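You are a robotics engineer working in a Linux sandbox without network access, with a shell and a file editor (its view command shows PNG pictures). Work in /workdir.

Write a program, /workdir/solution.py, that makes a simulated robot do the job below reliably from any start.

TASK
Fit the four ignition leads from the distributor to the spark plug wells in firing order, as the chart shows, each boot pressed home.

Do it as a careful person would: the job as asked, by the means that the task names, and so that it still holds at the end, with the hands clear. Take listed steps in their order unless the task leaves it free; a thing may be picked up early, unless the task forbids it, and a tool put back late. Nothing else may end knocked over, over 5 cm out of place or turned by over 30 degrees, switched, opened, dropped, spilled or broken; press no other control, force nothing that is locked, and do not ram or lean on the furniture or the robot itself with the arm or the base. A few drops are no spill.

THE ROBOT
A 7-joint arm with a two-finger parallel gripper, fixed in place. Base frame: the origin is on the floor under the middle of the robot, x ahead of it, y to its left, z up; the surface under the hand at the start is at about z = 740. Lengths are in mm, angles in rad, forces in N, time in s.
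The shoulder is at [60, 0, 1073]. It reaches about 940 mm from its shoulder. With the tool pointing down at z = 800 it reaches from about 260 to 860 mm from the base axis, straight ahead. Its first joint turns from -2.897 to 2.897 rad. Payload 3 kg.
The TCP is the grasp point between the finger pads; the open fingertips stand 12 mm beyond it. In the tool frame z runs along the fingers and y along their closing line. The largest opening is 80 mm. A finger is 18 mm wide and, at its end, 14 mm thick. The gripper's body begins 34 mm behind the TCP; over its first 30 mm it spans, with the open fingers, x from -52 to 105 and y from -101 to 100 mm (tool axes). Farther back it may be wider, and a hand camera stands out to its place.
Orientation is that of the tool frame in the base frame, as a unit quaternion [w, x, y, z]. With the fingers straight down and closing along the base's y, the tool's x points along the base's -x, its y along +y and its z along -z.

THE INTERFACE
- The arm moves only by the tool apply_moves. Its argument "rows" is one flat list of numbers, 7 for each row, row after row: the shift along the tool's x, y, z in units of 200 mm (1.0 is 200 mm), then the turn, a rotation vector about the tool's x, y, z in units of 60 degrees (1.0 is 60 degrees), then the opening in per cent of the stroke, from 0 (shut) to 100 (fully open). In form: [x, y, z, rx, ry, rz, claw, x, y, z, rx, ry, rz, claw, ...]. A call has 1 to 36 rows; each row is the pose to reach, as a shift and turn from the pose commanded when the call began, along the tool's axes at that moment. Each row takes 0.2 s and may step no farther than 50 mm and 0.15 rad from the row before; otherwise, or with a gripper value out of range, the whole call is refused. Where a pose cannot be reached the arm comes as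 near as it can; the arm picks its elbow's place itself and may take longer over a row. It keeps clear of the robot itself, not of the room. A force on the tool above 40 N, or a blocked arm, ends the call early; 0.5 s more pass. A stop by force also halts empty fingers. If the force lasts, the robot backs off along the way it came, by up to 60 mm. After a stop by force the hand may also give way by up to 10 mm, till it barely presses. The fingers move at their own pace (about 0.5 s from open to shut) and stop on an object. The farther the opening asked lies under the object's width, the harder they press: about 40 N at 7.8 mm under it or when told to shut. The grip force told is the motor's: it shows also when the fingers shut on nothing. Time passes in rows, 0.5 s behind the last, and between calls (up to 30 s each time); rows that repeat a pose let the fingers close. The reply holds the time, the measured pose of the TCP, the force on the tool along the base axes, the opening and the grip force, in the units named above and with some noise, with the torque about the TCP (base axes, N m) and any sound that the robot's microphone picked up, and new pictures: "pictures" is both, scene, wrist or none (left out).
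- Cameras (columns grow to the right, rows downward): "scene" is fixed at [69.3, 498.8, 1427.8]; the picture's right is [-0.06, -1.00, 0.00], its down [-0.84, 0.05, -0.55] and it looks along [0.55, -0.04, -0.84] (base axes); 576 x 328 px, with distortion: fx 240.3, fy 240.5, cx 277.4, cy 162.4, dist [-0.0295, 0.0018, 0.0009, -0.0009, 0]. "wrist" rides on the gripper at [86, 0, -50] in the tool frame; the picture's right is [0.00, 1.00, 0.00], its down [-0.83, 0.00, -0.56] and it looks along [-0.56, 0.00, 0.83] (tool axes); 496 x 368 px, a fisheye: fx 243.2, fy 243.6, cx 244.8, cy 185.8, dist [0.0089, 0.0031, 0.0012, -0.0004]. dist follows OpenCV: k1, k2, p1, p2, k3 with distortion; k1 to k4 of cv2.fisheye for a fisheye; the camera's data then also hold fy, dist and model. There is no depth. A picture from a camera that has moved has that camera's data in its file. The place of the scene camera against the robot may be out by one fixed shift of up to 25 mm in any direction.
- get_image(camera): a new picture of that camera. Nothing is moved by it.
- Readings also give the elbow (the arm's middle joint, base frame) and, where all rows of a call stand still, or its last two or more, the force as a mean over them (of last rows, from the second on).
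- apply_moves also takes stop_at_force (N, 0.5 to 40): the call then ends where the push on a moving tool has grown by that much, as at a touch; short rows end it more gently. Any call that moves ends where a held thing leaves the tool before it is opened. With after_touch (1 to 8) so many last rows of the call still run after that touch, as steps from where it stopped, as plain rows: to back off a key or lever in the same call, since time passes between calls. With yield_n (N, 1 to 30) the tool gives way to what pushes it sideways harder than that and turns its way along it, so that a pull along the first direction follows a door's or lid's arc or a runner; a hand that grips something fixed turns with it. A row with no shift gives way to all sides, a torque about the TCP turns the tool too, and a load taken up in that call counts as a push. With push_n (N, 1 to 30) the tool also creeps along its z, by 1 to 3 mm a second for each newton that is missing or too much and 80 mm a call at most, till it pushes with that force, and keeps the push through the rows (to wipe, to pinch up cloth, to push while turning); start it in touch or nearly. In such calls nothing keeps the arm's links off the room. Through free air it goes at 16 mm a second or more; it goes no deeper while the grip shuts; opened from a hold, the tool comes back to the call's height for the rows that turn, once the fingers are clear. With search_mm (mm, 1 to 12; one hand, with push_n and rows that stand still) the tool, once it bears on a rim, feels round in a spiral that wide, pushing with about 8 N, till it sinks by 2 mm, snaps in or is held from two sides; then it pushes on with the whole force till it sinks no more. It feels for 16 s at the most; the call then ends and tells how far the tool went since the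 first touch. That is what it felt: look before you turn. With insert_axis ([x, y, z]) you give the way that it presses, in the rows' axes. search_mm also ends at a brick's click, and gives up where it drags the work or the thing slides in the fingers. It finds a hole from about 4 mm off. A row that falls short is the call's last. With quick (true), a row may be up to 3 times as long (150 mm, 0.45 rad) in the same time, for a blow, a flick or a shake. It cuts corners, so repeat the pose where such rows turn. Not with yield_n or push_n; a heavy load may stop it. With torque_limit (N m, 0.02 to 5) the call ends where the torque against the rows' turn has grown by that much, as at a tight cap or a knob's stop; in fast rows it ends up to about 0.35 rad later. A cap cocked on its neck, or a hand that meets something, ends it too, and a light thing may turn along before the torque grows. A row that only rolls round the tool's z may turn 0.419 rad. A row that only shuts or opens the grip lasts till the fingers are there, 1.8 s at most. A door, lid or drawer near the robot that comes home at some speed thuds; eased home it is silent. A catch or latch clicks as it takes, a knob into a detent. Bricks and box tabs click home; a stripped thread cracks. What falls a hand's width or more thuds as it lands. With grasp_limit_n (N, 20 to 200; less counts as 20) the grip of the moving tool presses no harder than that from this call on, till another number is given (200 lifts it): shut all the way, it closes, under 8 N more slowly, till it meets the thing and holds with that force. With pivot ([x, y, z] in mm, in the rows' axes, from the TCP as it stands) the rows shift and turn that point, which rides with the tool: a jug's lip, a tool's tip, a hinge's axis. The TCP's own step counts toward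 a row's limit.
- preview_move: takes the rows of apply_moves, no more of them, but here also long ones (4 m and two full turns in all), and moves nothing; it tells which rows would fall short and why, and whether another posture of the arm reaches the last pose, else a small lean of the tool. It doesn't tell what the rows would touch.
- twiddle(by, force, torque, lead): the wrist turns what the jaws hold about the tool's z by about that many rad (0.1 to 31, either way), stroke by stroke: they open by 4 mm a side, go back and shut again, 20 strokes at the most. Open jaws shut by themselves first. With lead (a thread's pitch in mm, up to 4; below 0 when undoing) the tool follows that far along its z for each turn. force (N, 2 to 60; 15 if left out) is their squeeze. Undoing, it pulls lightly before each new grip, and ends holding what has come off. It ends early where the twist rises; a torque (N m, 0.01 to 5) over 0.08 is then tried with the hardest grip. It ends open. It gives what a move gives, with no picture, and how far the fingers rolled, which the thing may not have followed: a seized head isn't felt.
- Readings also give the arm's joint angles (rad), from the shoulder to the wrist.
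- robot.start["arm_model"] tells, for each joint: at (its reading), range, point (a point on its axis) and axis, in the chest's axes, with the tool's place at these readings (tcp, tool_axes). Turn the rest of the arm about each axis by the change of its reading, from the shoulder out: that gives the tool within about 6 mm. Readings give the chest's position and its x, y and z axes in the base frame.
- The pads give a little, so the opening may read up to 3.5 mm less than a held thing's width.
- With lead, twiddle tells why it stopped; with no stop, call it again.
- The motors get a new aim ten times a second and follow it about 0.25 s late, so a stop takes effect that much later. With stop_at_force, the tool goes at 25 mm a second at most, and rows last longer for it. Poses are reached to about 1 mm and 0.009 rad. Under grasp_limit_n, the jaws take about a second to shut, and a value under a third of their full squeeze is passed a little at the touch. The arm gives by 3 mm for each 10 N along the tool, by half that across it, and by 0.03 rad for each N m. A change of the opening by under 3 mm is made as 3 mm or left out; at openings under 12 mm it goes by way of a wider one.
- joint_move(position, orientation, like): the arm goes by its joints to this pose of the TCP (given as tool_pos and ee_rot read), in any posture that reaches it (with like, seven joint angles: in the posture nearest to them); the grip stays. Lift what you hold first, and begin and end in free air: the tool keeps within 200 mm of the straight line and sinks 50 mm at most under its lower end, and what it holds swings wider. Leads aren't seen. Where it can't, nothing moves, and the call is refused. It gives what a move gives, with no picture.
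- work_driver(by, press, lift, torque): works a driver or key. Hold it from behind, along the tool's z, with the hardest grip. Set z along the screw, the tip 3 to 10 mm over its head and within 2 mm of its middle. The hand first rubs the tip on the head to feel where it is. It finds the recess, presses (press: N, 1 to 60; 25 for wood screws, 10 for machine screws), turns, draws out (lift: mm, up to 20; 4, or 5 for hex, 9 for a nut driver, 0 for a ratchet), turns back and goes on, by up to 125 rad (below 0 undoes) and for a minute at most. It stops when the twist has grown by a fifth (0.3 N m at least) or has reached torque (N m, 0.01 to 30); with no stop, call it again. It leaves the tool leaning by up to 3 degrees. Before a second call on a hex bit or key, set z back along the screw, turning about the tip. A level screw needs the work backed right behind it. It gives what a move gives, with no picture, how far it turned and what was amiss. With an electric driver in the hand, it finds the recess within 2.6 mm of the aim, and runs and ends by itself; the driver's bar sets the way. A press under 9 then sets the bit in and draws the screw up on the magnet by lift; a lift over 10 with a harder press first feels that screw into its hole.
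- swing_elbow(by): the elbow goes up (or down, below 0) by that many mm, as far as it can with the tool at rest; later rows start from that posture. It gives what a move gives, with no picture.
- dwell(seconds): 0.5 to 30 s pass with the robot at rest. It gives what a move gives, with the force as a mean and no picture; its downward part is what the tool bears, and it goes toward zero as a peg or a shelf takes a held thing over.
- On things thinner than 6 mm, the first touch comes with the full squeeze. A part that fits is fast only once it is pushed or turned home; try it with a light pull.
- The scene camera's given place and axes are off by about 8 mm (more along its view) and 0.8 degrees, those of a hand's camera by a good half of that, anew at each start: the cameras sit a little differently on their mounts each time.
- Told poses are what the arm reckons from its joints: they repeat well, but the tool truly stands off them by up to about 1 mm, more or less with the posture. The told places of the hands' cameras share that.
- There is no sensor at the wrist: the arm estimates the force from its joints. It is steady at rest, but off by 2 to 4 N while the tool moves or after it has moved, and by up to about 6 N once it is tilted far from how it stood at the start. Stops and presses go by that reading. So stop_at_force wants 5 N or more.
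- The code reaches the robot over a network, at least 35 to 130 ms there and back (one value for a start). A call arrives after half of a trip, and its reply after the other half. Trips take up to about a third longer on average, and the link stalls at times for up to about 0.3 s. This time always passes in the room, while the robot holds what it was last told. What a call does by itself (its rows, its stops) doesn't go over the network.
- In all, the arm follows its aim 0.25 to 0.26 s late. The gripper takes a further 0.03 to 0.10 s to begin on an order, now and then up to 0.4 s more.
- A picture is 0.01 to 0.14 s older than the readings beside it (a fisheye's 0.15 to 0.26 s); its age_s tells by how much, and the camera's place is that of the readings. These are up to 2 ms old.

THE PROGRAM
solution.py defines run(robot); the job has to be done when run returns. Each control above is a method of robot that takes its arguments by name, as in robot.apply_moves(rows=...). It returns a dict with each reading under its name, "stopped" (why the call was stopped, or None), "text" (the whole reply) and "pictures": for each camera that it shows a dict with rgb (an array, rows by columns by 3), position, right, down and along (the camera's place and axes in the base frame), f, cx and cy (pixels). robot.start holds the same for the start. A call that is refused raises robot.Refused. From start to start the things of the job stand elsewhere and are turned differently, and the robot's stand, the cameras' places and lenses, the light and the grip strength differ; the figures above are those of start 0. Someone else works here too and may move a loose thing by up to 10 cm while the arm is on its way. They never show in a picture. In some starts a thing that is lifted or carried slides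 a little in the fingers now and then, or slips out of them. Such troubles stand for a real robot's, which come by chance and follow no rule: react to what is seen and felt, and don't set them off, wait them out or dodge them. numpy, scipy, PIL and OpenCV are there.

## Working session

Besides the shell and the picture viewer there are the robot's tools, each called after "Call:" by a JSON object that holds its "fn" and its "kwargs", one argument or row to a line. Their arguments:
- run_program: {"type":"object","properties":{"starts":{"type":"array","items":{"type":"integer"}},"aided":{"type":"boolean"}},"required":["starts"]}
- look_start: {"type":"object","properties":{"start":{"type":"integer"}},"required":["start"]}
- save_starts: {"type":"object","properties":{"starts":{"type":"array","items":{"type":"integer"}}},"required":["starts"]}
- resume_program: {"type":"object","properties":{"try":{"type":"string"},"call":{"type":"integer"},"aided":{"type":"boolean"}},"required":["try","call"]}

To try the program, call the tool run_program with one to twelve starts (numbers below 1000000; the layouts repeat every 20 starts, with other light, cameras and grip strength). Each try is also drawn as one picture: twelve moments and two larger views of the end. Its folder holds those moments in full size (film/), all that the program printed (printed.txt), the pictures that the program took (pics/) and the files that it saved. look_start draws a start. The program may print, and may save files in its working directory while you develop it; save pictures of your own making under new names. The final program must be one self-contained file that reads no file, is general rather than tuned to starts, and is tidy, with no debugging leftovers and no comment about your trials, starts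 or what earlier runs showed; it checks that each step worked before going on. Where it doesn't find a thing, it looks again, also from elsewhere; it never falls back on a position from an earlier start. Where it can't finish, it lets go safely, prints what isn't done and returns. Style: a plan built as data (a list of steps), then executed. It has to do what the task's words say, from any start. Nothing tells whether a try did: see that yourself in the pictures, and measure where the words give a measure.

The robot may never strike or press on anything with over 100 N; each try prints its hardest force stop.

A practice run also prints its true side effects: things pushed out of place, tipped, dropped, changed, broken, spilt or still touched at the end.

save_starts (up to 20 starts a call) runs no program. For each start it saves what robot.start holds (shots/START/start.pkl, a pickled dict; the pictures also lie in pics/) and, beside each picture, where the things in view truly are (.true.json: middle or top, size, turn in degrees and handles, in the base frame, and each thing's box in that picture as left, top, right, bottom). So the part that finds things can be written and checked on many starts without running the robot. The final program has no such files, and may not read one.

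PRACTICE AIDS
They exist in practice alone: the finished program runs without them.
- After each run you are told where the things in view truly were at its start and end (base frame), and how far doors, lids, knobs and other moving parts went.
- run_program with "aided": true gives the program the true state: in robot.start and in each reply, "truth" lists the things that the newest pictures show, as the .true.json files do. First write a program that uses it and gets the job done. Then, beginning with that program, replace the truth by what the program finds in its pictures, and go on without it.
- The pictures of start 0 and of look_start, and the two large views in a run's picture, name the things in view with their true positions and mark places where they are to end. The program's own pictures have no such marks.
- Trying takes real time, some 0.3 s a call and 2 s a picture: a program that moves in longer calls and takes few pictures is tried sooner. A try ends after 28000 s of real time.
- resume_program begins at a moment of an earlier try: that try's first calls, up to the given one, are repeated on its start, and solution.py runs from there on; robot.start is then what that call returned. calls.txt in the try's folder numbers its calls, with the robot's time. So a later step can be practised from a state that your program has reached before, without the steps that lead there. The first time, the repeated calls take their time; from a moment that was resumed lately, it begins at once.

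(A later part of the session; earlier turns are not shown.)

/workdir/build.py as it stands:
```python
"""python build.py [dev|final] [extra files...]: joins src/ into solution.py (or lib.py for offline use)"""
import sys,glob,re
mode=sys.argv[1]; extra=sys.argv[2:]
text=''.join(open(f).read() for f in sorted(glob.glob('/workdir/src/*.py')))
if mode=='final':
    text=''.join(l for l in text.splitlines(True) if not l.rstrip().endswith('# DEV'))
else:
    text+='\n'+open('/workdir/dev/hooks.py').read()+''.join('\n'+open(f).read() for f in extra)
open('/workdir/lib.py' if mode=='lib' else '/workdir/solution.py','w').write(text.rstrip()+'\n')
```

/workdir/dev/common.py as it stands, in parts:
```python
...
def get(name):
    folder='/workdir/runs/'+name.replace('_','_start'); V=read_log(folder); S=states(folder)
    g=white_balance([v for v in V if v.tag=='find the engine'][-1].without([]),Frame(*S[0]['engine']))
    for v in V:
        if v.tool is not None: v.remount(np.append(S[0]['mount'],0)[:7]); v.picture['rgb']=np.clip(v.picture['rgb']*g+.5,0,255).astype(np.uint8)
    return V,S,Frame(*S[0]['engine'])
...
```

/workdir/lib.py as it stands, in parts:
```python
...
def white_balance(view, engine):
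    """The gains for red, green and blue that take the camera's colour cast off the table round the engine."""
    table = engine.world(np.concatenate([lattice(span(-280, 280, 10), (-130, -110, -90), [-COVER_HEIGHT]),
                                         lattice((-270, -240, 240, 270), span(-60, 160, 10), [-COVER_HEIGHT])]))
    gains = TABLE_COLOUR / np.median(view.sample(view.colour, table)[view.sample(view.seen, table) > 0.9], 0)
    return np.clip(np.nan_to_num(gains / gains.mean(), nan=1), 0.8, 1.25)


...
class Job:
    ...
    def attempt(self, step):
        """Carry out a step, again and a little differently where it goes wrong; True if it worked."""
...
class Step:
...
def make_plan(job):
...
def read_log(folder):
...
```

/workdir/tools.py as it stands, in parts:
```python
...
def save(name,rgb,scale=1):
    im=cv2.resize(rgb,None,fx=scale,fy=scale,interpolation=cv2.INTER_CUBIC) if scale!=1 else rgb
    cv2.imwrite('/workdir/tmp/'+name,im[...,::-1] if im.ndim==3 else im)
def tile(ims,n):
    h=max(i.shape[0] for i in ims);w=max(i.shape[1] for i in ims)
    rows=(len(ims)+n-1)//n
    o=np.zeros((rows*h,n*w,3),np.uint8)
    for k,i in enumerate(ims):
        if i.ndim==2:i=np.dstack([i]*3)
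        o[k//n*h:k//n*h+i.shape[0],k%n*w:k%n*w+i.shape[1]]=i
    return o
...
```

```bash
cd /workdir; cat src/h2_scout.py src/i_job.py
```

```text
# ---------------------------------------------------------------- looking

# Each sight is a target and the place to see it from, in the engine frame.
TABLE_SIGHTS = (((-380, 30, -60), (-380, -90, 220)), ((-330, 30, -60), (-170, -40, 230)), ((0, -20, 0), (0, -130, 330)),
                ((330, 30, -60), (170, -40, 230)), ((380, 30, -60), (380, -90, 220)))
ENGINE_SIGHTS = (((20, 40, 70), (190, -110, 250)), ((0, 50, 70), (0, -130, 330)),
                 ((-20, 40, 70), (-190, -110, 250)), ((0, 70, 70), (0, 70, 380)))
MEASURING_SIGHTS = ((-70, -10, 220), (-90, 20, 230), (0, -40, 190), (60, 0, 210), (90, 20, 230), (130, -25, 200))  # heading, tilt, range
HOME_WITHIN = 4.0


class Scout:
    """Takes the wrist camera round and keeps what is known of the room up to date."""

    def __init__(self, hand):
        self.hand, self.arm, self.room, self.planner = hand, hand.arm, hand.room, hand.planner
        self.engine_views = []
        self.pops = 0  # how many had been heard when the seated boots were last looked at

    def look(self, target, eye, axes=None):
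        """A view of a target from near this eye point, in a list; none if there is no such place."""
        for pose, joints in self.planner.viewpoints(target, eye + 25 * self.hand.variation(3), axes):
            self.hand.reach(pose, joints)
            if self.arm.opening < 80:
                self.arm.set_jaws(80)
            return [self.arm.photo()]
        return []

    def look_round(self, sights):
        sights = self.room.engine.world(sights)
        backward = norm(sights[-1, 1] - self.arm.pose[0]) < norm(sights[0, 1] - self.arm.pose[0])
        return [view for sight in sights[::-1 if backward else 1] for view in self.look(*sight)]

    def look_closely(self, target, spread=1.1):
        toward = azimuth_of(self.arm.kinematics.shoulder - target)
        return [view for side in (-spread, spread) for view in self.look(target, target + 130 * level(toward + side) + 150 * UP)]

    def engine_guesses(self):
        """Places where the engine may stand: in both cameras' pictures, then as the hand's camera goes round."""
        arm, kinematics = self.arm, self.arm.kinematics
        yield from sorted((spot_engine(arm.photo(camera)) for camera in ("wrist", "scene")), key=lambda found: -found[1])
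        for bearing in span(-90, 90, 45) * DEG + 0.2 * self.hand.variation(1):
            place = at_height(kinematics.shoulder + 420 * level(bearing), TABLE_Z + HIGH + 30)
            arm.travel(self.planner.through(arm.pose, (place, lean(bearing, -0.2))))
            yield spot_engine(arm.photo())

    def find_engine(self):
        for guess, score in self.engine_guesses():
            if score > 0.3:
                self.room.place(guess)
                for view in self.look_round([((0, 40, 0), (0, -20, 350))]):
                    engine, score = spot_engine(view)
                    note("engine", score)  # DEV
                    if score > 0.65:
                        self.arm.gains = white_balance(view, engine)
                        return self.room.place(engine)
        raise Trouble("the engine is not in sight")

    def measure_engine(self):
        room, views = self.room, []
        target = room.engine.world([0, 40, 10])
        for heading, tilt, distance in MEASURING_SIGHTS:
            axes = lean(room.engine.azimuth + heading * DEG, tilt * DEG)
            views += self.look(target, target - distance * axes @ CAMERA_SIGHT, axes)
        views += self.look_round([((0, 140, 0), (0, -30, 300))])
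        self.arm.mount, engine, room.sockets = calibrate(views, room.engine)
        room.place(engine, spot_chart(views, engine))
        self.engine_views = views

    def read_wiring(self):
        room, chart = self.room, self.room.chart
        views = self.engine_views
        views += self.look(chart.world([0, 30, 60]), chart.world([0, -230, 270]), lean(chart.azimuth, 15 * DEG))
        wells, towers = room.sockets[:4], room.sockets[4:]
        first = collared_tower(views, towers)
        for number, cylinder in enumerate(read_chart(views, chart)):
            room.seats[number, PLUG] = Boot(PLUG, wells[cylinder - 1], -UP)
            room.seats[number, PIN] = Boot(PIN, towers[(first + number) % 4], -UP)

    def sight_of_free_boots(self, views, known):
        return Sight([view.without([boot.corners() for boot in known]) for view in views], self.room.engine)

    def places_on_engine(self):
        places = self.room.engine.world(lattice(span(-300, 300, 6), span(-180, 240, 6), span(-62, 82, 6)))
        return places[self.room.engine_distance(places) > 4]

    def survey_table(self):
        """Find the loose leads: on the table or, if one is missing there, on the engine. Gives the views."""
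        room = self.room
        fitted = [boot for lead in room.fitted.values() for boot in lead.boots.values()]
        views = self.look_round(TABLE_SIGHTS)
        room.map_table(Sight(views, room.engine))
        places = room.engine.world(lattice(span(-680, 680, 5), span(-330, 330, 5), [-60]))
        places = places[room.engine_distance(places) > 0]
        room.loose = self.sight_of_free_boots(views, fitted).leads_among(places)
        if len(room.leads) < 4:
            views += self.look_round(ENGINE_SIGHTS)
            room.loose = self.sight_of_free_boots(views, fitted).leads_among(np.concatenate([places, self.places_on_engine()]))
        note("  loose", ["".join(kind.name[0] for kind in lead.boots) + str(lead.side) for lead in room.loose]); note_state(self, "loose")  # DEV
        if not room.loose:
            raise Trouble("no loose lead is in sight")
        return views

    def study(self, lead, target, views):
        """Look closely at a place on a loose lead, and bring the lead's shape up to date."""
        sight = Sight(views + self.look_closely(target), self.room.engine)
        for kind, boot in lead.boots.items():
            boot, score = sight.search(kind, boot.row[None])[0]
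            if score < 0.4:
                raise Trouble("the lead is no longer where it was")
            lead.boots[kind] = sight.laid_flat(sight.refine(boot))
            if kind is PLUG: note_truth("study", lead.boots[kind])  # DEV
        sight.traced(lead)

    def watch_leads(self):
        """Look over the engine: see how deep each boot sits in its seat, and find those that are in none."""
        room = self.room
        views = self.look_round(ENGINE_SIGHTS)
        for number, lead in room.fitted.items():
            views += [view for kind, boot in lead.boots.items() if not room.is_home(number, kind)
                      for view in self.look_closely(boot.tail)]
        sight = Sight(views, room.engine)
        entered = {number: [boot for kind in (PLUG, PIN) for boot in self.in_seat(sight, number, kind)] for number in room.fitted}
        self.pops = self.arm.heard["pop"]
        for number, boots in entered.items():
            lead = room.fitted[number]
            if len(boots) == 1:
                boots = boots + self.free_end(views, sum(entered.values(), []), lead, boots[0])
            if boots:
                lead.boots = {boot.kind: boot for boot in boots}
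                sight.traced(lead)
            else:
                room.loose.append(room.fitted.pop(number))
        note_state(self, "watch")  # DEV

    def in_seat(self, sight, number, kind):
        """A boot that was put into its seat, in a list, as it shows now; none if it isn't there.

        One that has snapped is home until a pop is heard. Else it must not stand out, and must have been pressed hard.
        """
        room, lead, seat = self.room, self.room.fitted[number], self.room.seats[number, kind]
        if room.is_home(number, kind) and self.arm.heard["pop"] == self.pops and sight.presence(seat) > 0.5:
            return [seat]
        if room.is_entered(number, kind):
            firm = room.is_home(number, kind) or lead.presses[kind] > 1
            for rise in (sight.standout(seat, room.boot_distance(but=lead.boots[kind])), 0):
                if sight.presence(seat.raised(rise)) > 1:
                    return [seat if firm and rise < HOME_WITHIN else seat.raised(max(rise, HOME_WITHIN))]
        return []

    def free_end(self, views, seated, lead, anchor):
        """The boot at the other end of the cable from this seated one, in a list; none if it doesn't show clearly."""
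        room, kind = self.room, other_kind(anchor.kind)
        known = ball_distance([boot.balls() for other in room.loose for boot in other.boots.values()])
        places = self.places_on_engine()
        places = places[known(places) > 0]
        watched = lead.boots.get(kind, anchor).tail
        for reach, enough in ((130, 0.4), (CABLE_LENGTH, 0.3), (CABLE_LENGTH, LEAST_SUPPORT)):
            sight, whole = self.sight_of_free_boots(views, seated), Sight(views, room.engine)
            found = [whole.traced(Lead({anchor.kind: anchor, kind: boot}))
                     for boot in sight.boots_among(places[norm(places - anchor.tail) < reach], [kind])]
            best = max(found, key=lambda one: one.support + sight.clearness(one.boots[kind]) / 2, default=None)
            boot = best.boots[kind] if best and best.support > LEAST_SUPPORT else None
            note("  free", [round(one.support, 2) for one in found], *([room.engine.local(boot.tip).round(), sight.is_clear(boot)] if boot else []))  # DEV
            if boot and (sight.is_clear(boot) or best.support > enough) and norm(boot.tail - watched) < 60:
                note_truth("free", boot)  # DEV
                return [boot]
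            lead.line = best.line if boot else whole.trace(anchor)
            watched = lead.line[-1]
            views += self.look_closely(watched, self.hand.random.uniform(0.5, 2))
        return []


# ---------------------------------------------------------------- the job

ATTEMPTS = 16


class Job:
    def __init__(self, robot):
        self.arm, self.room = Arm(robot), Room()
        self.hand = Hand(self.arm, self.room)
        self.scout, self.planner = Scout(self.hand), self.hand.planner
        self.put_down = None  # how to be rid of what is held, should its step fail

    def fetch(self, number):
        """Lift a loose lead by its plug boot in a hold for this well; one that lies badly is laid out first."""
        room, hand, planner = self.room, self.hand, self.planner
        self.put_down = hand.lay_down
        for choosy in (True, True, False):
            views = self.scout.survey_table()
            holds = {lead: {} if choosy and not lead.is_relaxed else planner.well_holds(number, lead) for lead in room.loose}
            choices = [(lead, move) for lead in room.loose for move in planner.liftings(lead, holds[lead])[:1]]
            note("  choices", [(round(move.cost), round(room.burial(lead))) for lead, move in choices])  # DEV
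            if not choices:
                raise Trouble("no lead can be taken")
            lead, move = min(choices, key=lambda choice: choice[1].cost + room.burial(choice[0]) - 45 * choice[0].huddling)
            self.scout.study(lead, move.path[0][0], views)
            move = hand.take(planner.liftings(lead, holds[lead]), loose=True)
            room.loose.remove(lead)
            hand.carry(move.path[1:])
            place, axes = move.path[0]
            if move.held in holds[lead]:
                hand.hoist()
                return lead, axes @ hand_side(move.held.axis)
            self.arm.photo("scene"); note_hang(self.arm)  # DEV
            hand.lay_down(sweep=65 * np.sign((lead.line.mean(0) - place) @ axes[:, 1]) * (move.held.kind is CABLE))
        raise Trouble("no lead comes to lie well")

    def bring_lead(self, number):
        """Put a loose lead's plug boot into its well, with the other boot standing on the cover beside it."""
        hand, seat = self.hand, self.room.seats[number, PLUG]
        lead, up = self.fetch(number)
        move = hand.begin(self.planner.deliveries(number, [hand.held], lead, up))
        note("  landing", self.room.engine.local(move.landing))  # DEV
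        self.room.missed.append(move.path[-1])
        hand.carry(move.path[:-1])
        self.room.missed.pop()
        hand.find_mouth(seat)
        self.room.fitted[number] = Lead({PIN: standing_at(PIN, move.landing)})
        self.finish(number, PLUG, move)

    def move_free_end(self, number, kind):
        """Do the best that can be done for the free boot of a lead whose other boot is seated."""
        lead, seats = self.room.fitted[number], self.room.seats
        boot, anchor = lead.boots.get(kind), lead.boots[other_kind(kind)]
        hopeful = boot and lead.grasps[kind] < 3 + lead.grasps[CABLE]
        transfers = self.planner.transfers(lead, boot, seats[number, kind], anchor) if hopeful else []
        awkward = least_cost(transfers) > 90 and lead.grasps[CABLE] < 3
        rightings = self.planner.rightings(lead, anchor, seats[number, PLUG]) if awkward else []
        note("  NB costs", least_cost(transfers), least_cost(rightings))  # DEV
        if least_cost(rightings) + 40 < min(least_cost(transfers), 260):
            self.stand_up(lead, kind, rightings)
        elif least_cost(transfers) < 220:
            self.transfer(number, kind, transfers)
        else:
            self.take_out(number, anchor)

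    def carry_over(self, lead, moves):
        """Take a part of a half-fitted lead and carry it till just before the end of one of these moves."""
        lead.grasps[moves[0].held.kind] += 1
        move = self.hand.take(moves)
        self.put_down = partial(self.hand.put_back, move)
        self.hand.carry(move.path[1:-1], stop_at_force=TUG_FORCE)
        self.arm.photo("scene")  # DEV
        return move

    def transfer(self, number, kind, moves):
        move = self.carry_over(self.room.fitted[number], moves)
        self.hand.find_mouth(self.room.seats[number, kind])
        self.finish(number, kind, move)

    def stand_up(self, lead, kind, moves):
        move = self.carry_over(lead, moves)
        self.hand.set_down(move.path[-1])
        lead.boots[kind] = standing_at(kind, move.landing)
        lead.line = arch(*lead.boots.values())
        self.arm.photo(); self.arm.photo("scene")  # DEV
        self.put_down = None
        self.hand.let_go()

    def take_out(self, number, anchor):
        """Pull a lead whose free end can't be got at out of its seat, and lay it out on the table anew."""
        hand = self.hand
        self.put_down = None
        place, axes = hand.take(self.planner.pickups(self.room.fitted[number], anchor, standing_holds(anchor.kind))).path[0]
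        self.arm.travel([(place + (anchor.kind.tip_length + 5) * UP, axes)], step=3)
        del self.room.fitted[number]
        self.put_down = hand.lay_down
        hand.lay_down()

    def press_again(self, number):
        """Press those boots of a lead that stand in their seats but are not home."""
        room, lead = self.room, self.room.fitted[number]
        for kind, boot in lead.boots.items():
            if room.is_entered(number, kind) and not room.is_home(number, kind):
                lead.presses[kind] += 1
                self.finish(number, kind, self.hand.take(self.planner.pressings(lead, boot, room.seats[number, kind])))

    def finish(self, number, kind, move):
        """Press the held boot, which has entered its seat, home and let it go."""
        lead, seat = self.room.fitted[number], self.room.seats[number, kind]
        self.put_down = None
        if not self.room.is_entered(number, kind):
            lead.line = arch(seat, lead.boots[other_kind(kind)])
        lead.boots[kind] = seat.raised(HOME_WITHIN)
        if self.hand.press_home(seat, move.held):
            lead.boots[kind] = seat
            self.room.missed.clear()
        self.hand.let_go()

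    def seat_boot(self, number, kind):
        """See to it that one boot of the lead with this number is home."""
        room = self.room
        if number in room.fitted or self.arm.heard["pop"] > self.scout.pops:
            self.scout.watch_leads()
        if number not in room.fitted:
            self.bring_lead(number)
        elif room.is_entered(number, kind) or not room.is_home(number, other_kind(kind)):
            self.press_again(number)
        else:
            self.move_free_end(number, kind)
        if not room.is_home(number, kind):
            raise Trouble("the boot is not home yet")

    def check_boots(self):
        self.scout.watch_leads()
        for key in self.room.seats:
            if not self.room.is_home(*key):
                self.seat_boot(*key)
                raise Trouble("a boot had come loose")

    def stand_clear(self):
        shoulder = self.arm.kinematics.shoulder
        bearing = azimuth_of(self.room.engine.origin - shoulder)
        self.hand.reach((at_height(shoulder + 380 * level(bearing), self.room.table + HIGH + 60), lean(bearing, 0)))

    def recover(self):
        """Put down what is held and get the fingers clear."""
        for _ in range(3):
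            with suppress(Trouble, self.arm.robot.Refused):
                if self.arm.holding and self.put_down:
                    self.put_down()
                break
        with suppress(Trouble, self.arm.robot.Refused):
            if self.hand.engaged:
                self.hand.let_go()

    def attempt(self, step):
        """Carry out a step, again and a little differently where it goes wrong; True if it worked."""
        for count in range(ATTEMPTS):
            self.hand.repeating = count > 0
            TAG[0] = step.goal; note("STEP", step.goal, count, self.arm.reading["t"])  # DEV
            try:
                step.action(*step.arguments)
                return True
            except (Trouble, self.arm.robot.Refused) as trouble:
                print(f"{step.goal}: {trouble}")
                note("  TROUBLE", trouble); self.arm.photo(); self.arm.photo("scene")  # DEV
                self.recover()
        return False


@dataclass
class Step:
    goal: str
    action: Callable
    arguments: tuple = ()


def make_plan(job):
    plan = [Step("find the engine", job.scout.find_engine),
            Step("measure the wells and towers", job.scout.measure_engine),
            Step("read the chart", job.scout.read_wiring)]
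    for number, ordinal in enumerate(("first", "second", "third", "fourth")):
        plan += [Step(f"seat the {ordinal} lead's {kind.name}", job.seat_boot, (number, kind)) for kind in (PLUG, PIN)]
    return plan + [Step("check all boots", job.check_boots), Step("stand clear", job.stand_clear)]


def run(robot):
    job = Job(robot)
    plan = make_plan(job)
    for index, step in enumerate(plan):
        if not job.attempt(step):
            print("Not done:", "; ".join(left.goal for left in plan[index:]))
            return
    print("All four leads are fitted.")
```

```bash
cd /workdir; ls -la runs/030_start151 | head -20; ls runs | tail -20; cat dev/hooks.py; cat dev/x_res.py; ls dev
```

```text
total 2224
drwxr-xr-x   2 agent agent    4096 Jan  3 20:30 .
drwxr-xr-x 144 agent agent    4096 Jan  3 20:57 ..
-rw-r--r--   1 agent agent   21373 Jan  1  1970 calls.txt
-rw-r--r--   1 agent agent 1879706 Jan  1  1970 film.png
-rw-r--r--   1 agent agent  117845 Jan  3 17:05 notes.txt
-rw-r--r--   1 agent agent     762 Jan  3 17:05 printed.txt
-rw-r--r--   1 agent agent  122573 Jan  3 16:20 solution.py
-rw-r--r--   1 agent agent  115451 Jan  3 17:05 state.pkl
029_start134
029_start135
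029_start137
029_start139
030_start140
030_start141
030_start142
030_start144
030_start145
030_start146
030_start147
030_start148
030_start150
030_start151
030_start152
030_start153
031_start147
032_start147
033_start147
034_start147
import pickle, time
LOG=[]; TAG=['']
def fmt(x):
    if isinstance(x,np.ndarray): return np.array2string(x,precision=2 if np.abs(x).max(initial=0)<10 else 1,suppress_small=True,max_line_width=250)
    if isinstance(x,(float,np.floating)): return f'{x:.2f}'
    return str(x)
OFFLINE=__name__=='lib'
def note(*a):
    s=' '.join(fmt(x) for x in a)
    if OFFLINE: print(s)
    else: open('notes.txt','a').write(s+'\n')
def note_move(arm,path):
    r=arm.reading
    note('   mv',r['t'],path[-1][0],'err',arm.pose[0]-path[-1][0],'F',arm.force.round(1),'w',arm.width,'q',np.array(r['joint angles']),(r['stopped'] or '')[:90],'HEARD '+str(r.get('heard')) if 'heard' in r['text'] else '')
def note_picture(arm,camera,picture,reply):
    d=dict(picture); d['rgb']=cv2.imencode('.png',np.asarray(d['rgb']))[1]
    note('   pic',len(LOG),camera,TAG[0])
    LOG.append(reply.get('truth'))
    pickle.dump(dict(picture=d,camera=camera,pose=arm.pose,width=arm.width,mount=arm.mount.copy(),truth=reply.get('truth'),tag=TAG[0],t=arm.reading['t']),open('pics.pkl','ab'))
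def read_log(folder):
    f=open(folder+'/pics.pkl','rb'); out=[]
    while True:
        try: d=pickle.load(f)
        except EOFError: return out
        d['picture']['rgb']=cv2.imdecode(d['picture']['rgb'],1)
        v=View(d['picture'],d['pose'],hand_outline(d['pose'],d['width'])).remount(np.append(d['mount'],0)[:7]) if d['camera']=='wrist' else View(d['picture'])
        v.tag=d['tag']; v.t=d['t']; v.truth=d.get('truth'); out.append(v)

def note_truth(tag,boot):
    T=[t for x in LOG[-1:] if x for t in x if ('spark' if boot.kind is PLUG else 'distributor') in t['name']]
    c=boot.at(-3 if boot.kind is PLUG else -9.5)
    if T:
        t=min(T,key=lambda t:norm(c-t['centre'])); note('  truth',tag,'est-true',c-t['centre'],'tilt',np.arccos(-boot.axis[2])/DEG,t.get('tilt'),'yaw',t.get('yaw'))
def note_state(job,tag):
    pickle.dump(dict(tag=tag,n=len(LOG),engine=(job.room.engine.origin,job.room.engine.azimuth),chart=(job.room.chart.origin,job.room.chart.azimuth),mount=job.arm.mount,
        leads=[({k.name:(b.shoulder,b.axis) for k,b in l.boots.items()},l.line) for l in job.room.leads]),open('state.pkl','ab'))
def describe(job,p):
    x=job.arm.kinematics.polar(p[0][None],p[1][None])[0]
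    return f"{job.room.engine.local(p[0]).round().astype(int).tolist()} h{wrap(x[0]+x[3]-job.room.engine.azimuth)/DEG:.0f} t{(x[4:6]/DEG).round().astype(int).tolist()}"
def note_plan(job,move):
    note("  move cost",move.cost,"alpha",round(np.arctan2(move.held.axis[0],move.held.axis[2])/DEG),move.held.shoulder,describe(job,move.path[0]),'->',describe(job,move.path[-1]),'q',move.joints)
def note_hang(arm):
    T=[t for x in LOG[-1:] if x for t in x if 'distributor' in t['name']]
    if T:
        t=min(T,key=lambda t:norm(arm.pose[0]-t['centre'])); y=unit(arm.pose[1][:,1]*[1,1,0])
        note('  hang ahead/left/up',(t['centre']-arm.pose[0])@np.array([np.cross(y,UP),y,UP]).T,'tilt',t.get('tilt'))
def dev_bias(planner,held,sweep): return 0
def dev_carry(job,move): note("  landing",job.room.engine.local(move.landing))
def restored(robot, S):
    robot.start["pictures"]=robot.get_image(camera="scene")["pictures"]
    job=Job(robot); room=job.room; A=np.array
    room.place(Frame(A(S['engine'][0]),S['engine'][1]),Frame(A(S['chart'][0]),S['chart'][1]))
    room.sockets=room.engine.world(np.concatenate([WELLS,TOWERS])); job.arm.mount=A(S['mount'])
    for n,t in enumerate(FITTING_ORDER):
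        room.seats[n,PLUG]=Boot(PLUG,room.sockets[(1,3,4,2)[t]-1],-UP); room.seats[n,PIN]=Boot(PIN,room.sockets[4+t],-UP)
    for B,line in S['leads']:
        lead=Lead({k:Boot(k,*A(B[k.name])) for nm in B for k in(PLUG,PIN) if k.name==nm},A(line)); num=None
        for k,b in list(lead.boots.items()):
            for n in range(4):
                if norm(room.seats[n,k].shoulder-b.shoulder)<2.5: lead.boots[k]=room.seats[n,k]=b; num=n
        if num is None: room.loose.append(lead)
        else: room.fitted[num]=lead
    room.off_table=room.engine.world(np.concatenate([lattice(span(-720,720,16),(-230,330),[-70]),lattice((-600,600),span(-400,400,16),[-70])]))
    job.arm.opening=job.arm.width
    return job
def run(robot):
    job=restored(robot,STATE)
    for view in job.scout.look_round([((0, 40, 0), (0, -20, 350))]): job.arm.gains=white_balance(view,job.room.engine)
    for step in make_plan(job)[2+FIRST:3+LAST]:
        print(step.goal,job.attempt(step))
ATTEMPTS=5
MUJOCO_LOG.TXT
arch.py
b1.py
b2.py
b3.py
b4.py
ba0.py
base.py
col.py
common.py
data.py
e1.py
e2.py
e3.py
e4.py
e5.py
e6.py
e7.py
e8.py
fe.py
feas.py
h1.py
h2.py
h3.py
h4.py
h_job_old.txt
hand.py
hang.pkl
hangdata.py
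hooks.py
kin0.py
l4.py
l5.py
l6.py
land.py
land2.py
lands.py
lay.py
layouts.pkl
mkres.py
n.sh
nt.sh
p1.py
p2.py
p3.py
p4.py
rod.py
rp.py
s.py
sg.py
shapes.py
sim.py
so.py
st.py
sub.py
sv.py
t1.py
t10.py
t2.py
t20.py
t21.py
t22.py
t23.py
t24.py
t25.py
t26.py
t27.py
t28.py
t29.py
t3.py
t30.py
t31.py
t32.py
t33.py
t34.py
t35.py
t36.py
t4.py
t40.py
t41.py
t42.py
t5.py
t6.py
t7.py
t8.py
t9.py
tops.py
tr.py
ts.py
v1.py
v2.py
v3.py
x1.py
x_lay.py
x_mast.py
x_p1.py
x_press.py
x_ref.py
x_res.py
x_sab.py
yaw.py
zs.py
```

```bash
cd /workdir; grep -n -B14 "no loose lead" runs/030_start151/notes.txt | grep -v " move " | cut -c1-170 | head -120
```

```text
435-   pic 91 wrist seat the second lead's plug boot
436-   mv 810.90 [ 340.7  612.9 1084.9] err [-0.41 -0.31 -0.2 ] F [ 0.1 -0.2 -2.1] w 79.90 q [ 1.26  0.47 -0.    1.4  -0.43  1.42  0.33]  
437-   mv 813.40 [ 243.   557.6 1033.7] err [-0.15 -0.6  -0.04] F [ 0.   0.2 -2.4] w 79.90 q [ 1.36  0.11 -0.03  2.06 -0.42  0.92  1.56]  
438-   pic 92 wrist seat the second lead's plug boot
439-   mv 816.40 [ 355.5  533.7 1081.2] err [-0.14 -0.36  0.52] F [-0.3 -0.1 -0.3] w 79.90 q [ 1.06  0.28 -0.02  1.64  0.05  1.39  0.28]  
440-   pic 93 wrist seat the second lead's plug boot
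441-   mv 819.80 [ 450.3  395.1 1040.2] err [ 0.31 -0.41  0.54] F [ 0.   0.9 -0.5] w 79.90 q [ 0.79 -0.03 -0.05  2.25  0.42  0.76 -1.23]  
442-   pic 94 wrist seat the second lead's plug boot
443-    found plug boot [ 285.3 -127.   -62.1] [-0.26 -0.97  0.03] 0.61
444-    found distributor boot [ 389.2 -147.6  -66.9] [ 0.12 -0.99 -0.1 ] 0.61
445-    found plug boot [352.9  23.  -58.6] [-0.94 -0.29 -0.15] 0.61
446-    found distributor boot [400.5 -93.1 -62.8] [-0.71 -0.7   0.05] 0.60
447-    pairs [(94, np.float64(0.06)), (131, np.float64(-0.08)), (140, np.float64(-0.03)), (114, np.float64(0.27))]
448-  loose []
449:  TROUBLE no loose lead is in sight
--
471-   pic 102 wrist seat the second lead's plug boot
472-   mv 857.00 [ 278.9  630.6 1037.3] err [-0.12 -0.15  0.28] F [-0.3 -0.2 -0.5] w 79.90 q [ 1.23  0.37  0.05  1.67 -0.21  1.07  1.4 ]  
473-   pic 103 wrist seat the second lead's plug boot
474-   mv 860.20 [ 364.   511.3 1107.6] err [ 0.3  -0.31  0.03] F [-0.4 -0.3 -0.4] w 79.90 q [ 0.98  0.12  0.05  1.83 -0.01  1.2  -0.  ]  
475-   pic 104 wrist seat the second lead's plug boot
476-   mv 862.70 [ 451.7  452.5 1015.6] err [ 0.13 -0.54  0.27] F [ 0.3  0.9 -0.7] w 79.90 q [ 0.8   0.1   0.03  2.19  0.36  0.6  -0.89]  
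477-   pic 105 wrist seat the second lead's plug boot
478-    found plug boot [353.5  23.7 -62. ] [-0.92 -0.29 -0.25] 0.66
479-    found plug boot [ 285.4 -127.3  -66.1] [-0.23 -0.97 -0.09] 0.64
480-    found distributor boot [403.2 -94.1 -68.3] [-0.66 -0.75 -0.05] 0.59
481-    found distributor boot [ 389.9 -148.8  -68.4] [ 0.12 -0.99 -0.03] 0.58
482-    found plug boot [257.3  31.4 -66.6] [ 0.02 -1.   -0.07] 0.57
483-    pairs [(109, np.float64(0.11)), (141, np.float64(0.02)), (128, np.float64(-0.07)), (95, np.float64(0.14)), (221, np.float64(-0.06)), (219, np.float64(-0.1))]
484-  loose []
485:  TROUBLE no loose lead is in sight
--
638-   mv 1178.80 [ 456.4  420.6 1024. ] err [ 1.04 -0.54  0.02] F [-0.2 -0.3 -0.7] w 79.40 q [ 0.72  0.07  0.07  2.15  0.14  0.78 -0.71]  
639-   pic 136 wrist seat the third lead's plug boot
640-   mv 1181.50 [ 356.7  507.5 1088.3] err [0.41 0.23 0.21] F [ 0.2  0.  -1. ] w 79.40 q [ 0.89  0.11  0.16  1.89 -0.02  1.15  0.32]  
641-   pic 137 wrist seat the third lead's plug boot
642-   mv 1184.50 [ 271.7  597.  1040.7] err [ 0.44 -0.1  -0.62] F [-0.5  0.1 -1.2] w 79.40 q [ 1.32  0.24 -0.01  1.86 -0.41  0.98  1.54]  
643-   pic 138 wrist seat the third lead's plug boot
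644-   mv 1190.20 [ 398.8  623.5 1102. ] err [-0.14  0.16 -0.49] F [ 0.2  0.4 -1.7] w 79.40 q [ 1.22  0.69 -0.02  1.01 -0.47  1.64 -1.18]  
645-   pic 139 wrist seat the third lead's plug boot
646-    found plug boot [258.   32.7 -66.1] [ 0.04 -1.   -0.07] 0.65
647-    found distributor boot [306.   33.7 -67.4] [ 0.05 -1.   -0.06] 0.60
648-    found plug boot [ 280.3 -132.7  -61.8] [-0.29 -0.96 -0.01] 0.58
649-    found plug boot [18.  87.9 41.8] [ 0.74  0.4  -0.54] 0.57
650-    pairs [(47, np.float64(0.18)), (179, np.float64(-0.16))]
651-  loose []
652:  TROUBLE no loose lead is in sight
--
676-   pic 148 wrist seat the third lead's plug boot
677-   mv 1232.50 [ 267.3  588.1 1039.2] err [-0.37  0.38  0.23] F [ 0.6  0.2 -1.2] w 79.40 q [ 1.3   0.22  0.01  1.91 -0.42  0.97  1.55]  
678-   pic 149 wrist seat the third lead's plug boot
679-   mv 1235.60 [ 484.1  570.5 1095.9] err [-0.4   0.34 -0.46] F [-0.3  0.   0.3] w 79.40 q [0.81 0.77 0.09 0.84 0.22 1.74 0.93]  
680-   pic 150 wrist seat the third lead's plug boot
681-    found plug boot [259.6  33.2 -66.6] [ 0.07 -1.   -0.06] 0.66
682-    found distributor boot [12.5 41.9 -9.3] [ 0.63 -0.52  0.57] 0.60
683-    found plug boot [ 281.  -133.   -66.1] [-0.26 -0.96 -0.09] 0.60
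684-    found plug boot [ 1.6 67.6 88.4] [ 0.17 -0.76  0.63] 0.59
685-    found plug boot [-0.3 73.1 71. ] [ 0.63 -0.26  0.73] 0.58
686-    found distributor boot [-32.7 117.   36.3] [-0.87  0.31 -0.38] 0.58
687-    found distributor boot [ 386.4 -151.8  -67.2] [ 0.13 -0.99 -0.1 ] 0.56
688-    pairs [(277, np.float64(-0.1)), (289, np.float64(-0.1)), (234, np.float64(-0.16)), (93, np.float64(0.23)), (110, np.float64(-0.1)), (20, np.float64(-0.07)), (87, 
689-  loose []
690:  TROUBLE no loose lead is in sight
--
710-   mv 1278.30 [ 465.5  569.8 1101.9] err [-0.83  0.22 -0.06] F [0.8 0.7 1.2] w 79.40 q [0.81 0.63 0.01 1.1  0.47 1.62 1.16]  
711-   pic 158 wrist seat the third lead's plug boot
712-   mv 1281.40 [ 249.5  610.7 1042.6] err [ 0.33 -0.35  0.25] F [-0.4  0.8 -0.7] w 79.40 q [ 1.31  0.28  0.01  1.79 -0.2   1.04  1.39]  
713-   pic 159 wrist seat the third lead's plug boot
714-   mv 1284.40 [ 358.9  552.2 1072.5] err [ 0.22 -0.16 -0.28] F [ 0.4  0.9 -0.3] w 79.40 q [ 1.03  0.24  0.04  1.75 -0.01  1.16  0.31]  
715-   pic 160 wrist seat the third lead's plug boot
716-   mv 1287.70 [ 439.2  415.  1046.6] err [ 0.7  -0.7  -0.29] F [0.4 0.  0.1] w 79.40 q [ 0.76 -0.02  0.01  2.22  0.41  0.77 -1.23]  
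717-   pic 161 wrist seat the third lead's plug boot
718-    found distributor boot [306.8  30.7 -60.9] [ 0.05 -1.    0.04] 0.63
719-    found plug boot [ 279.8 -133.3  -60.9] [-0.29 -0.96  0.02] 0.59
720-    found plug boot [-1.6 79.2 53. ] [ 0.88 -0.03 -0.48] 0.57
721-    found distributor boot [ 385.5 -153.8  -67.1] [ 0.11 -0.99 -0.09] 0.57
722-    pairs [(170, np.float64(-0.05)), (94, np.float64(0.29))]
723-  loose []
724:  TROUBLE no loose lead is in sight
```

```bash
cd /workdir; ls shots | sort -n | tr '\n' ' '; grep -h -E "calibrate|engine |collar|read |chart " runs/030_start151/notes.txt | grep -v -E "pic|STEP"; for s in 140 141 142 144 145 146 147 148 150 151 152 153; do echo -n "$s: "; grep -m8 "    found" runs/030_start$s/notes.txt | awk '{printf "%s ", $NF}'; echo; done
cat > dev/x_see.py <<'E'
def run(robot):
    job=Job(robot)
    for step in make_plan(job)[:3]+[Step("survey",job.scout.survey_table)]:
        print(step.goal,job.attempt(step))
ATTEMPTS=2
E
python build.py dev dev/x_see.py
```

```text
0 1 2 3 4 5 6 7 8 9 10 11 12 13 14 15 16 17 18 19 engine 0.85
calibrate 49 rms 0.38 max 0.87 mount [-5.05 -2.07 -7.98  1.01  0.27  1.46  4.07] z [385.6 540.8 808.3]
chart [ -7.3 244.1 -70. ] -4.00 0.68
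collar [118.   42.4  39.2  35.7]
read (0, 2, 3, 1) [0.93 0.98 0.96 0.96] [0.93 0.83 0.96 0.77]
140: 0.89 0.85 0.85 0.84 0.83 0.83 0.83 0.80 
141: 0.91 0.91 0.89 0.89 0.86 0.85 0.85 0.82 
142: 0.88 0.86 0.84 0.82 0.82 0.81 0.81 0.76 
144: 0.87 0.87 0.87 0.86 0.84 0.83 0.83 0.80 
145: 0.90 0.90 0.88 0.88 0.87 0.86 0.84 0.83 
146: 0.90 0.89 0.86 0.85 0.83 0.83 0.71 0.69 
147: 0.85 0.84 0.83 0.82 0.81 0.81 0.80 0.69 
148: 0.88 0.88 0.85 0.85 0.80 0.80 0.80 0.79 
150: 0.83 0.82 0.82 0.81 0.80 0.75 0.68 0.63 
151: 0.84 0.83 0.82 0.79 0.77 0.70 0.69 0.65 
152: 0.90 0.90 0.89 0.89 0.89 0.87 0.81 0.80 
153: 0.91 0.90 0.89 0.86 0.86 0.86 0.80 0.75 
```

Call:
{"fn": "run_program", "kwargs": {
  "starts": [151],
  "aided": true
}}

```text
start 151: the program ran to its end; ended at 49 s after 36 calls; force stops 0; side effects: none; picture: runs/035_start151/film.png
truly, at the start (base frame, mm): ignition lead middle [159.0, 812.0, 744.0]; spark plug boot middle [44.0, 811.0, 749.0], turned -78.0 degrees; distributor boot middle [60.0, 767.0, 748.0], turned -78.0 degrees; ignition lead middle [254.0, 749.0, 744.0]; spark plug boot middle [161.0, 680.0, 749.0], turned -42.0 degrees; distributor boot middle [200.0, 654.0, 748.0], turned -42.0 degrees; ignition lead middle [684.0, 447.0, 744.0]; spark plug boot middle [591.0, 380.0, 749.0], turned -43.0 degrees; distributor boot middle [626.0, 356.0, 748.0], turned -46.0 degrees; ignition lead middle [648.0, 321.0, 744.0]; spark plug boot middle [551.0, 258.0, 749.0], turned -47.0 degrees; distributor boot middle [588.0, 230.0, 748.0], turned -45.0 degrees
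truly, at the end (base frame, mm): ignition lead middle [159.0, 812.0, 744.0]; spark plug boot middle [44.0, 811.0, 749.0], turned -78.0 degrees; distributor boot middle [60.0, 767.0, 748.0], turned -78.0 degrees; ignition lead middle [254.0, 749.0, 744.0]; spark plug boot middle [161.0, 680.0, 749.0], turned -42.0 degrees; distributor boot middle [200.0, 654.0, 748.0], turned -42.0 degrees; ignition lead middle [684.0, 447.0, 744.0]; spark plug boot middle [591.0, 380.0, 749.0], turned -43.0 degrees; distributor boot middle [626.0, 356.0, 748.0], turned -46.0 degrees; ignition lead middle [648.0, 321.0, 744.0]; spark plug boot middle [551.0, 258.0, 749.0], turned -47.0 degrees; distributor boot middle [588.0, 230.0, 748.0], turned -45.0 degrees
find the engine True
measure the wells and towers True
read the chart True
survey True
```

```bash
cd /workdir; python build.py lib; cat dev/v3.py; cat dev/common.py; grep -E "pic|found" runs/035_start151/notes.txt | cut -c1-120; python dev/v3.py 035_151 11 12 13 14 15 2
```

```text
"""v3.py run pics...: like v1 but scene pictures are cropped round the engine"""
import sys; sys.path.insert(0,'/workdir')
from lib import *
import tools
ims=[]
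for a in sys.argv[1:]:
    if '_' in a:
        d='runs/'+a.replace('_','_start'); V=read_log(d); name=a; E=pickle.load(open(d+'/state.pkl','rb'))['engine']
    else:
        v=V[int(a)]; im=np.asarray(v.picture['rgb']).copy()
        im=(255*(im/255.)**0.75).astype(np.uint8)
        if im.shape[1]>500:
            p=v.picture; dd=np.array(E[0])+[0,0,110]+60*level(E[1])*0-p['position']; z=dd@p['along']; c=np.array([p['cx']+p['f']*(dd@p['right'])/z,p['cy']+p['f']*(dd@p['down'])/z])
            s=2.6; im=cv2.warpAffine(im,np.array([[s,0,248-s*c[0]],[0,s,200-s*c[1]]]),(496,368),flags=cv2.INTER_CUBIC)
        cv2.putText(im,f'{name}:{a}',(3,14),0,0.5,(255,255,0)); ims.append(im)
tools.save('v.png',tools.tile(ims,3))
import sys; sys.path.insert(0,'/workdir')
from lib import *
import lib,tools,pickle,glob,time
from functools import cache
def states(folder):
    f=open(folder+'/state.pkl','rb'); out=[]
    while True:
        try: out.append(pickle.load(f))
        except EOFError: return out
def get(name):
    folder='/workdir/runs/'+name.replace('_','_start'); V=read_log(folder); S=states(folder)
    g=white_balance([v for v in V if v.tag=='find the engine'][-1].without([]),Frame(*S[0]['engine']))
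    for v in V:
        if v.tool is not None: v.remount(np.append(S[0]['mount'],0)[:7]); v.picture['rgb']=np.clip(v.picture['rgb']*g+.5,0,255).astype(np.uint8)
    return V,S,Frame(*S[0]['engine'])
def quiet(): lib.note=lambda *a:None
def truth_of(views,boot):
    T=[t for v in views if v.truth for t in v.truth if ('spark' if boot.kind is PLUG else 'distributor') in t['name']]
    c=boot.at(-3 if boot.kind is PLUG else -9.5); t=min(T,key=lambda t:norm(c-t['centre']))
    return c-t['centre'],t
def draw(view,boots,scale=4,size=60,gamma=0.6,lines=()):
    c=view.project(boots[0].at(-5)); im=np.asarray(view.picture['rgb'])
    M=np.array([[scale,0,scale*(size-c[0])],[0,scale,scale*(size-c[1])]]); o=cv2.warpAffine(im,M,(2*size*scale,)*2,flags=cv2.INTER_CUBIC)
    o=(255*(o/255.)**gamma).astype(np.uint8)
    for b,col in zip(boots,((255,255,0),(0,255,255),(255,0,255),(0,255,0))*4):
        P,_,u=outline(b,view)
        for p in view.project(P[u>0])@M[:,:2].T+M[:,2]: cv2.circle(o,tuple(np.round(p).astype(int)),1,col,-1)
    for l in lines:
        for p in view.project(l)@M[:,:2].T+M[:,2]: cv2.circle(o,tuple(np.round(p).astype(int)),1,(255,255,255),-1)
    return o
   pic 0 wrist find the engine
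   pic 1 scene find the engine
   pic 2 wrist find the engine
   pic 3 wrist measure the wells and towers
   pic 4 wrist measure the wells and towers
   pic 5 wrist measure the wells and towers
   pic 6 wrist measure the wells and towers
   pic 7 wrist measure the wells and towers
   pic 8 wrist measure the wells and towers
   pic 9 wrist measure the wells and towers
   pic 10 wrist read the chart
   pic 11 wrist survey
   pic 12 wrist survey
   pic 13 wrist survey
   pic 14 wrist survey
   pic 15 wrist survey
    found plug boot [-256.   -62.6  -61.9] [ 0.05 -1.    0.01] 0.79
    found distributor boot [299.9  30.9 -63.7] [-0.12 -0.95 -0.29] 0.77
    found distributor boot [-395.9  -77.5  -66.4] [-0.58 -0.8  -0.16] 0.76
    found distributor boot [-210.1  -59.7  -62.3] [ 0.06 -1.    0.04] 0.75
    found plug boot [-434.8  -53.7  -64.1] [-0.6  -0.79 -0.16] 0.73
    found distributor boot [363.  -84.2 -66.5] [ 0.03 -0.99 -0.12] 0.69
    found plug boot [317.5 -85.3 -64.8] [-0.   -0.99 -0.13] 0.68
    found plug boot [258.   29.7 -62.3] [ 0.01 -1.    0.  ] 0.66
```

View /workdir/tmp/v.png

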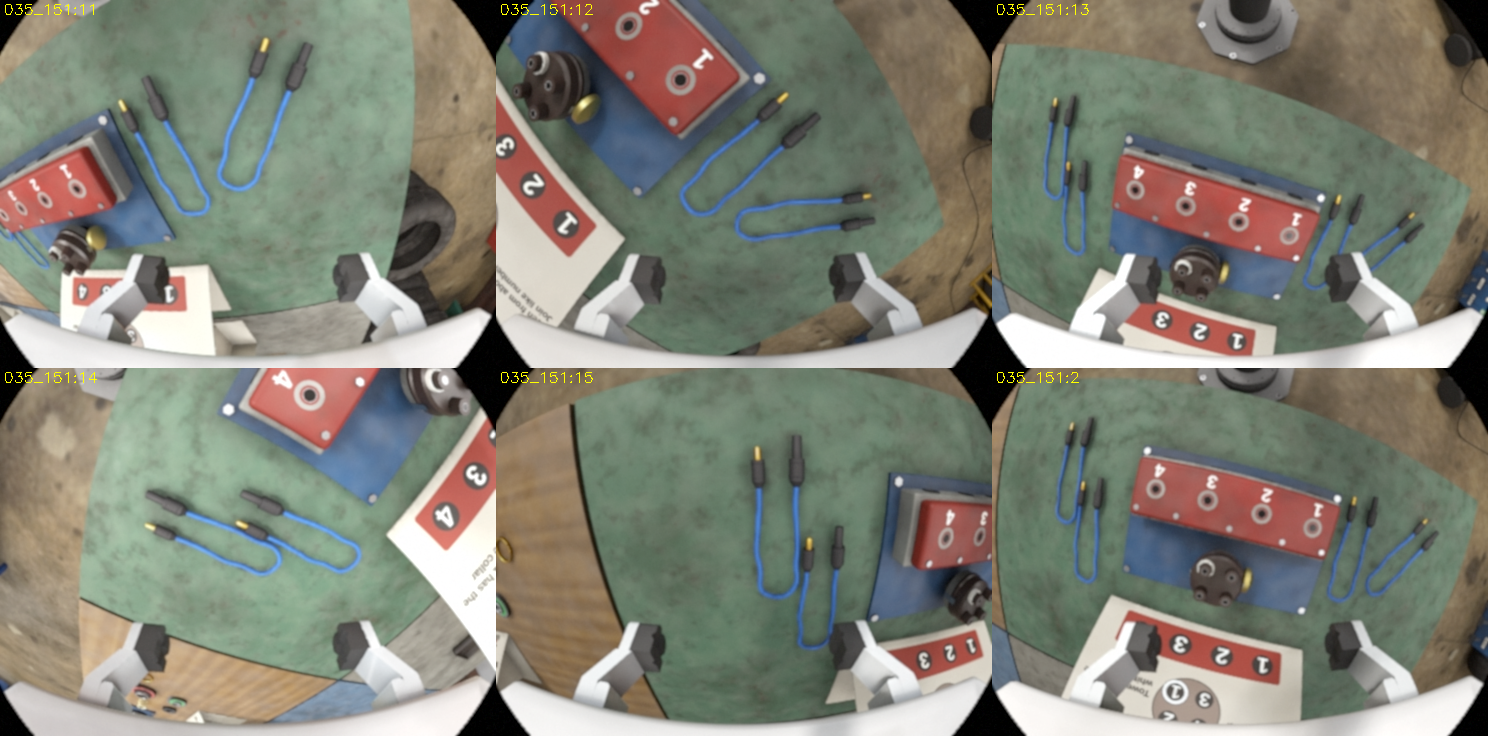

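```bash
cd /workdir/dev; cat > t43.py <<'E'
from common import *
V,S,E=get('035_151')
print(S[0]['mount'], white_balance(read_log('/workdir/runs/035_start151')[2],E))
ims=[]
for i in (13,14,15):
    v=V[i]
    ims.append(np.asarray(v.picture['rgb']))
for i in (13,14,15):
    v=V[i]
    ims.append((np.dstack([v.rubber,v.brass,v.cable])*255).astype(np.uint8))
tools.save('v.png',tools.tile(ims,3))
E
python t43.py
```

```text
[-4.59940961e+00 -1.85662098e+00 -6.45069482e+00  6.28428688e-03
 -7.09884692e-04  6.11266484e-03 -9.93067338e-04] [1.06542475 1.01564578 0.91892947]
```

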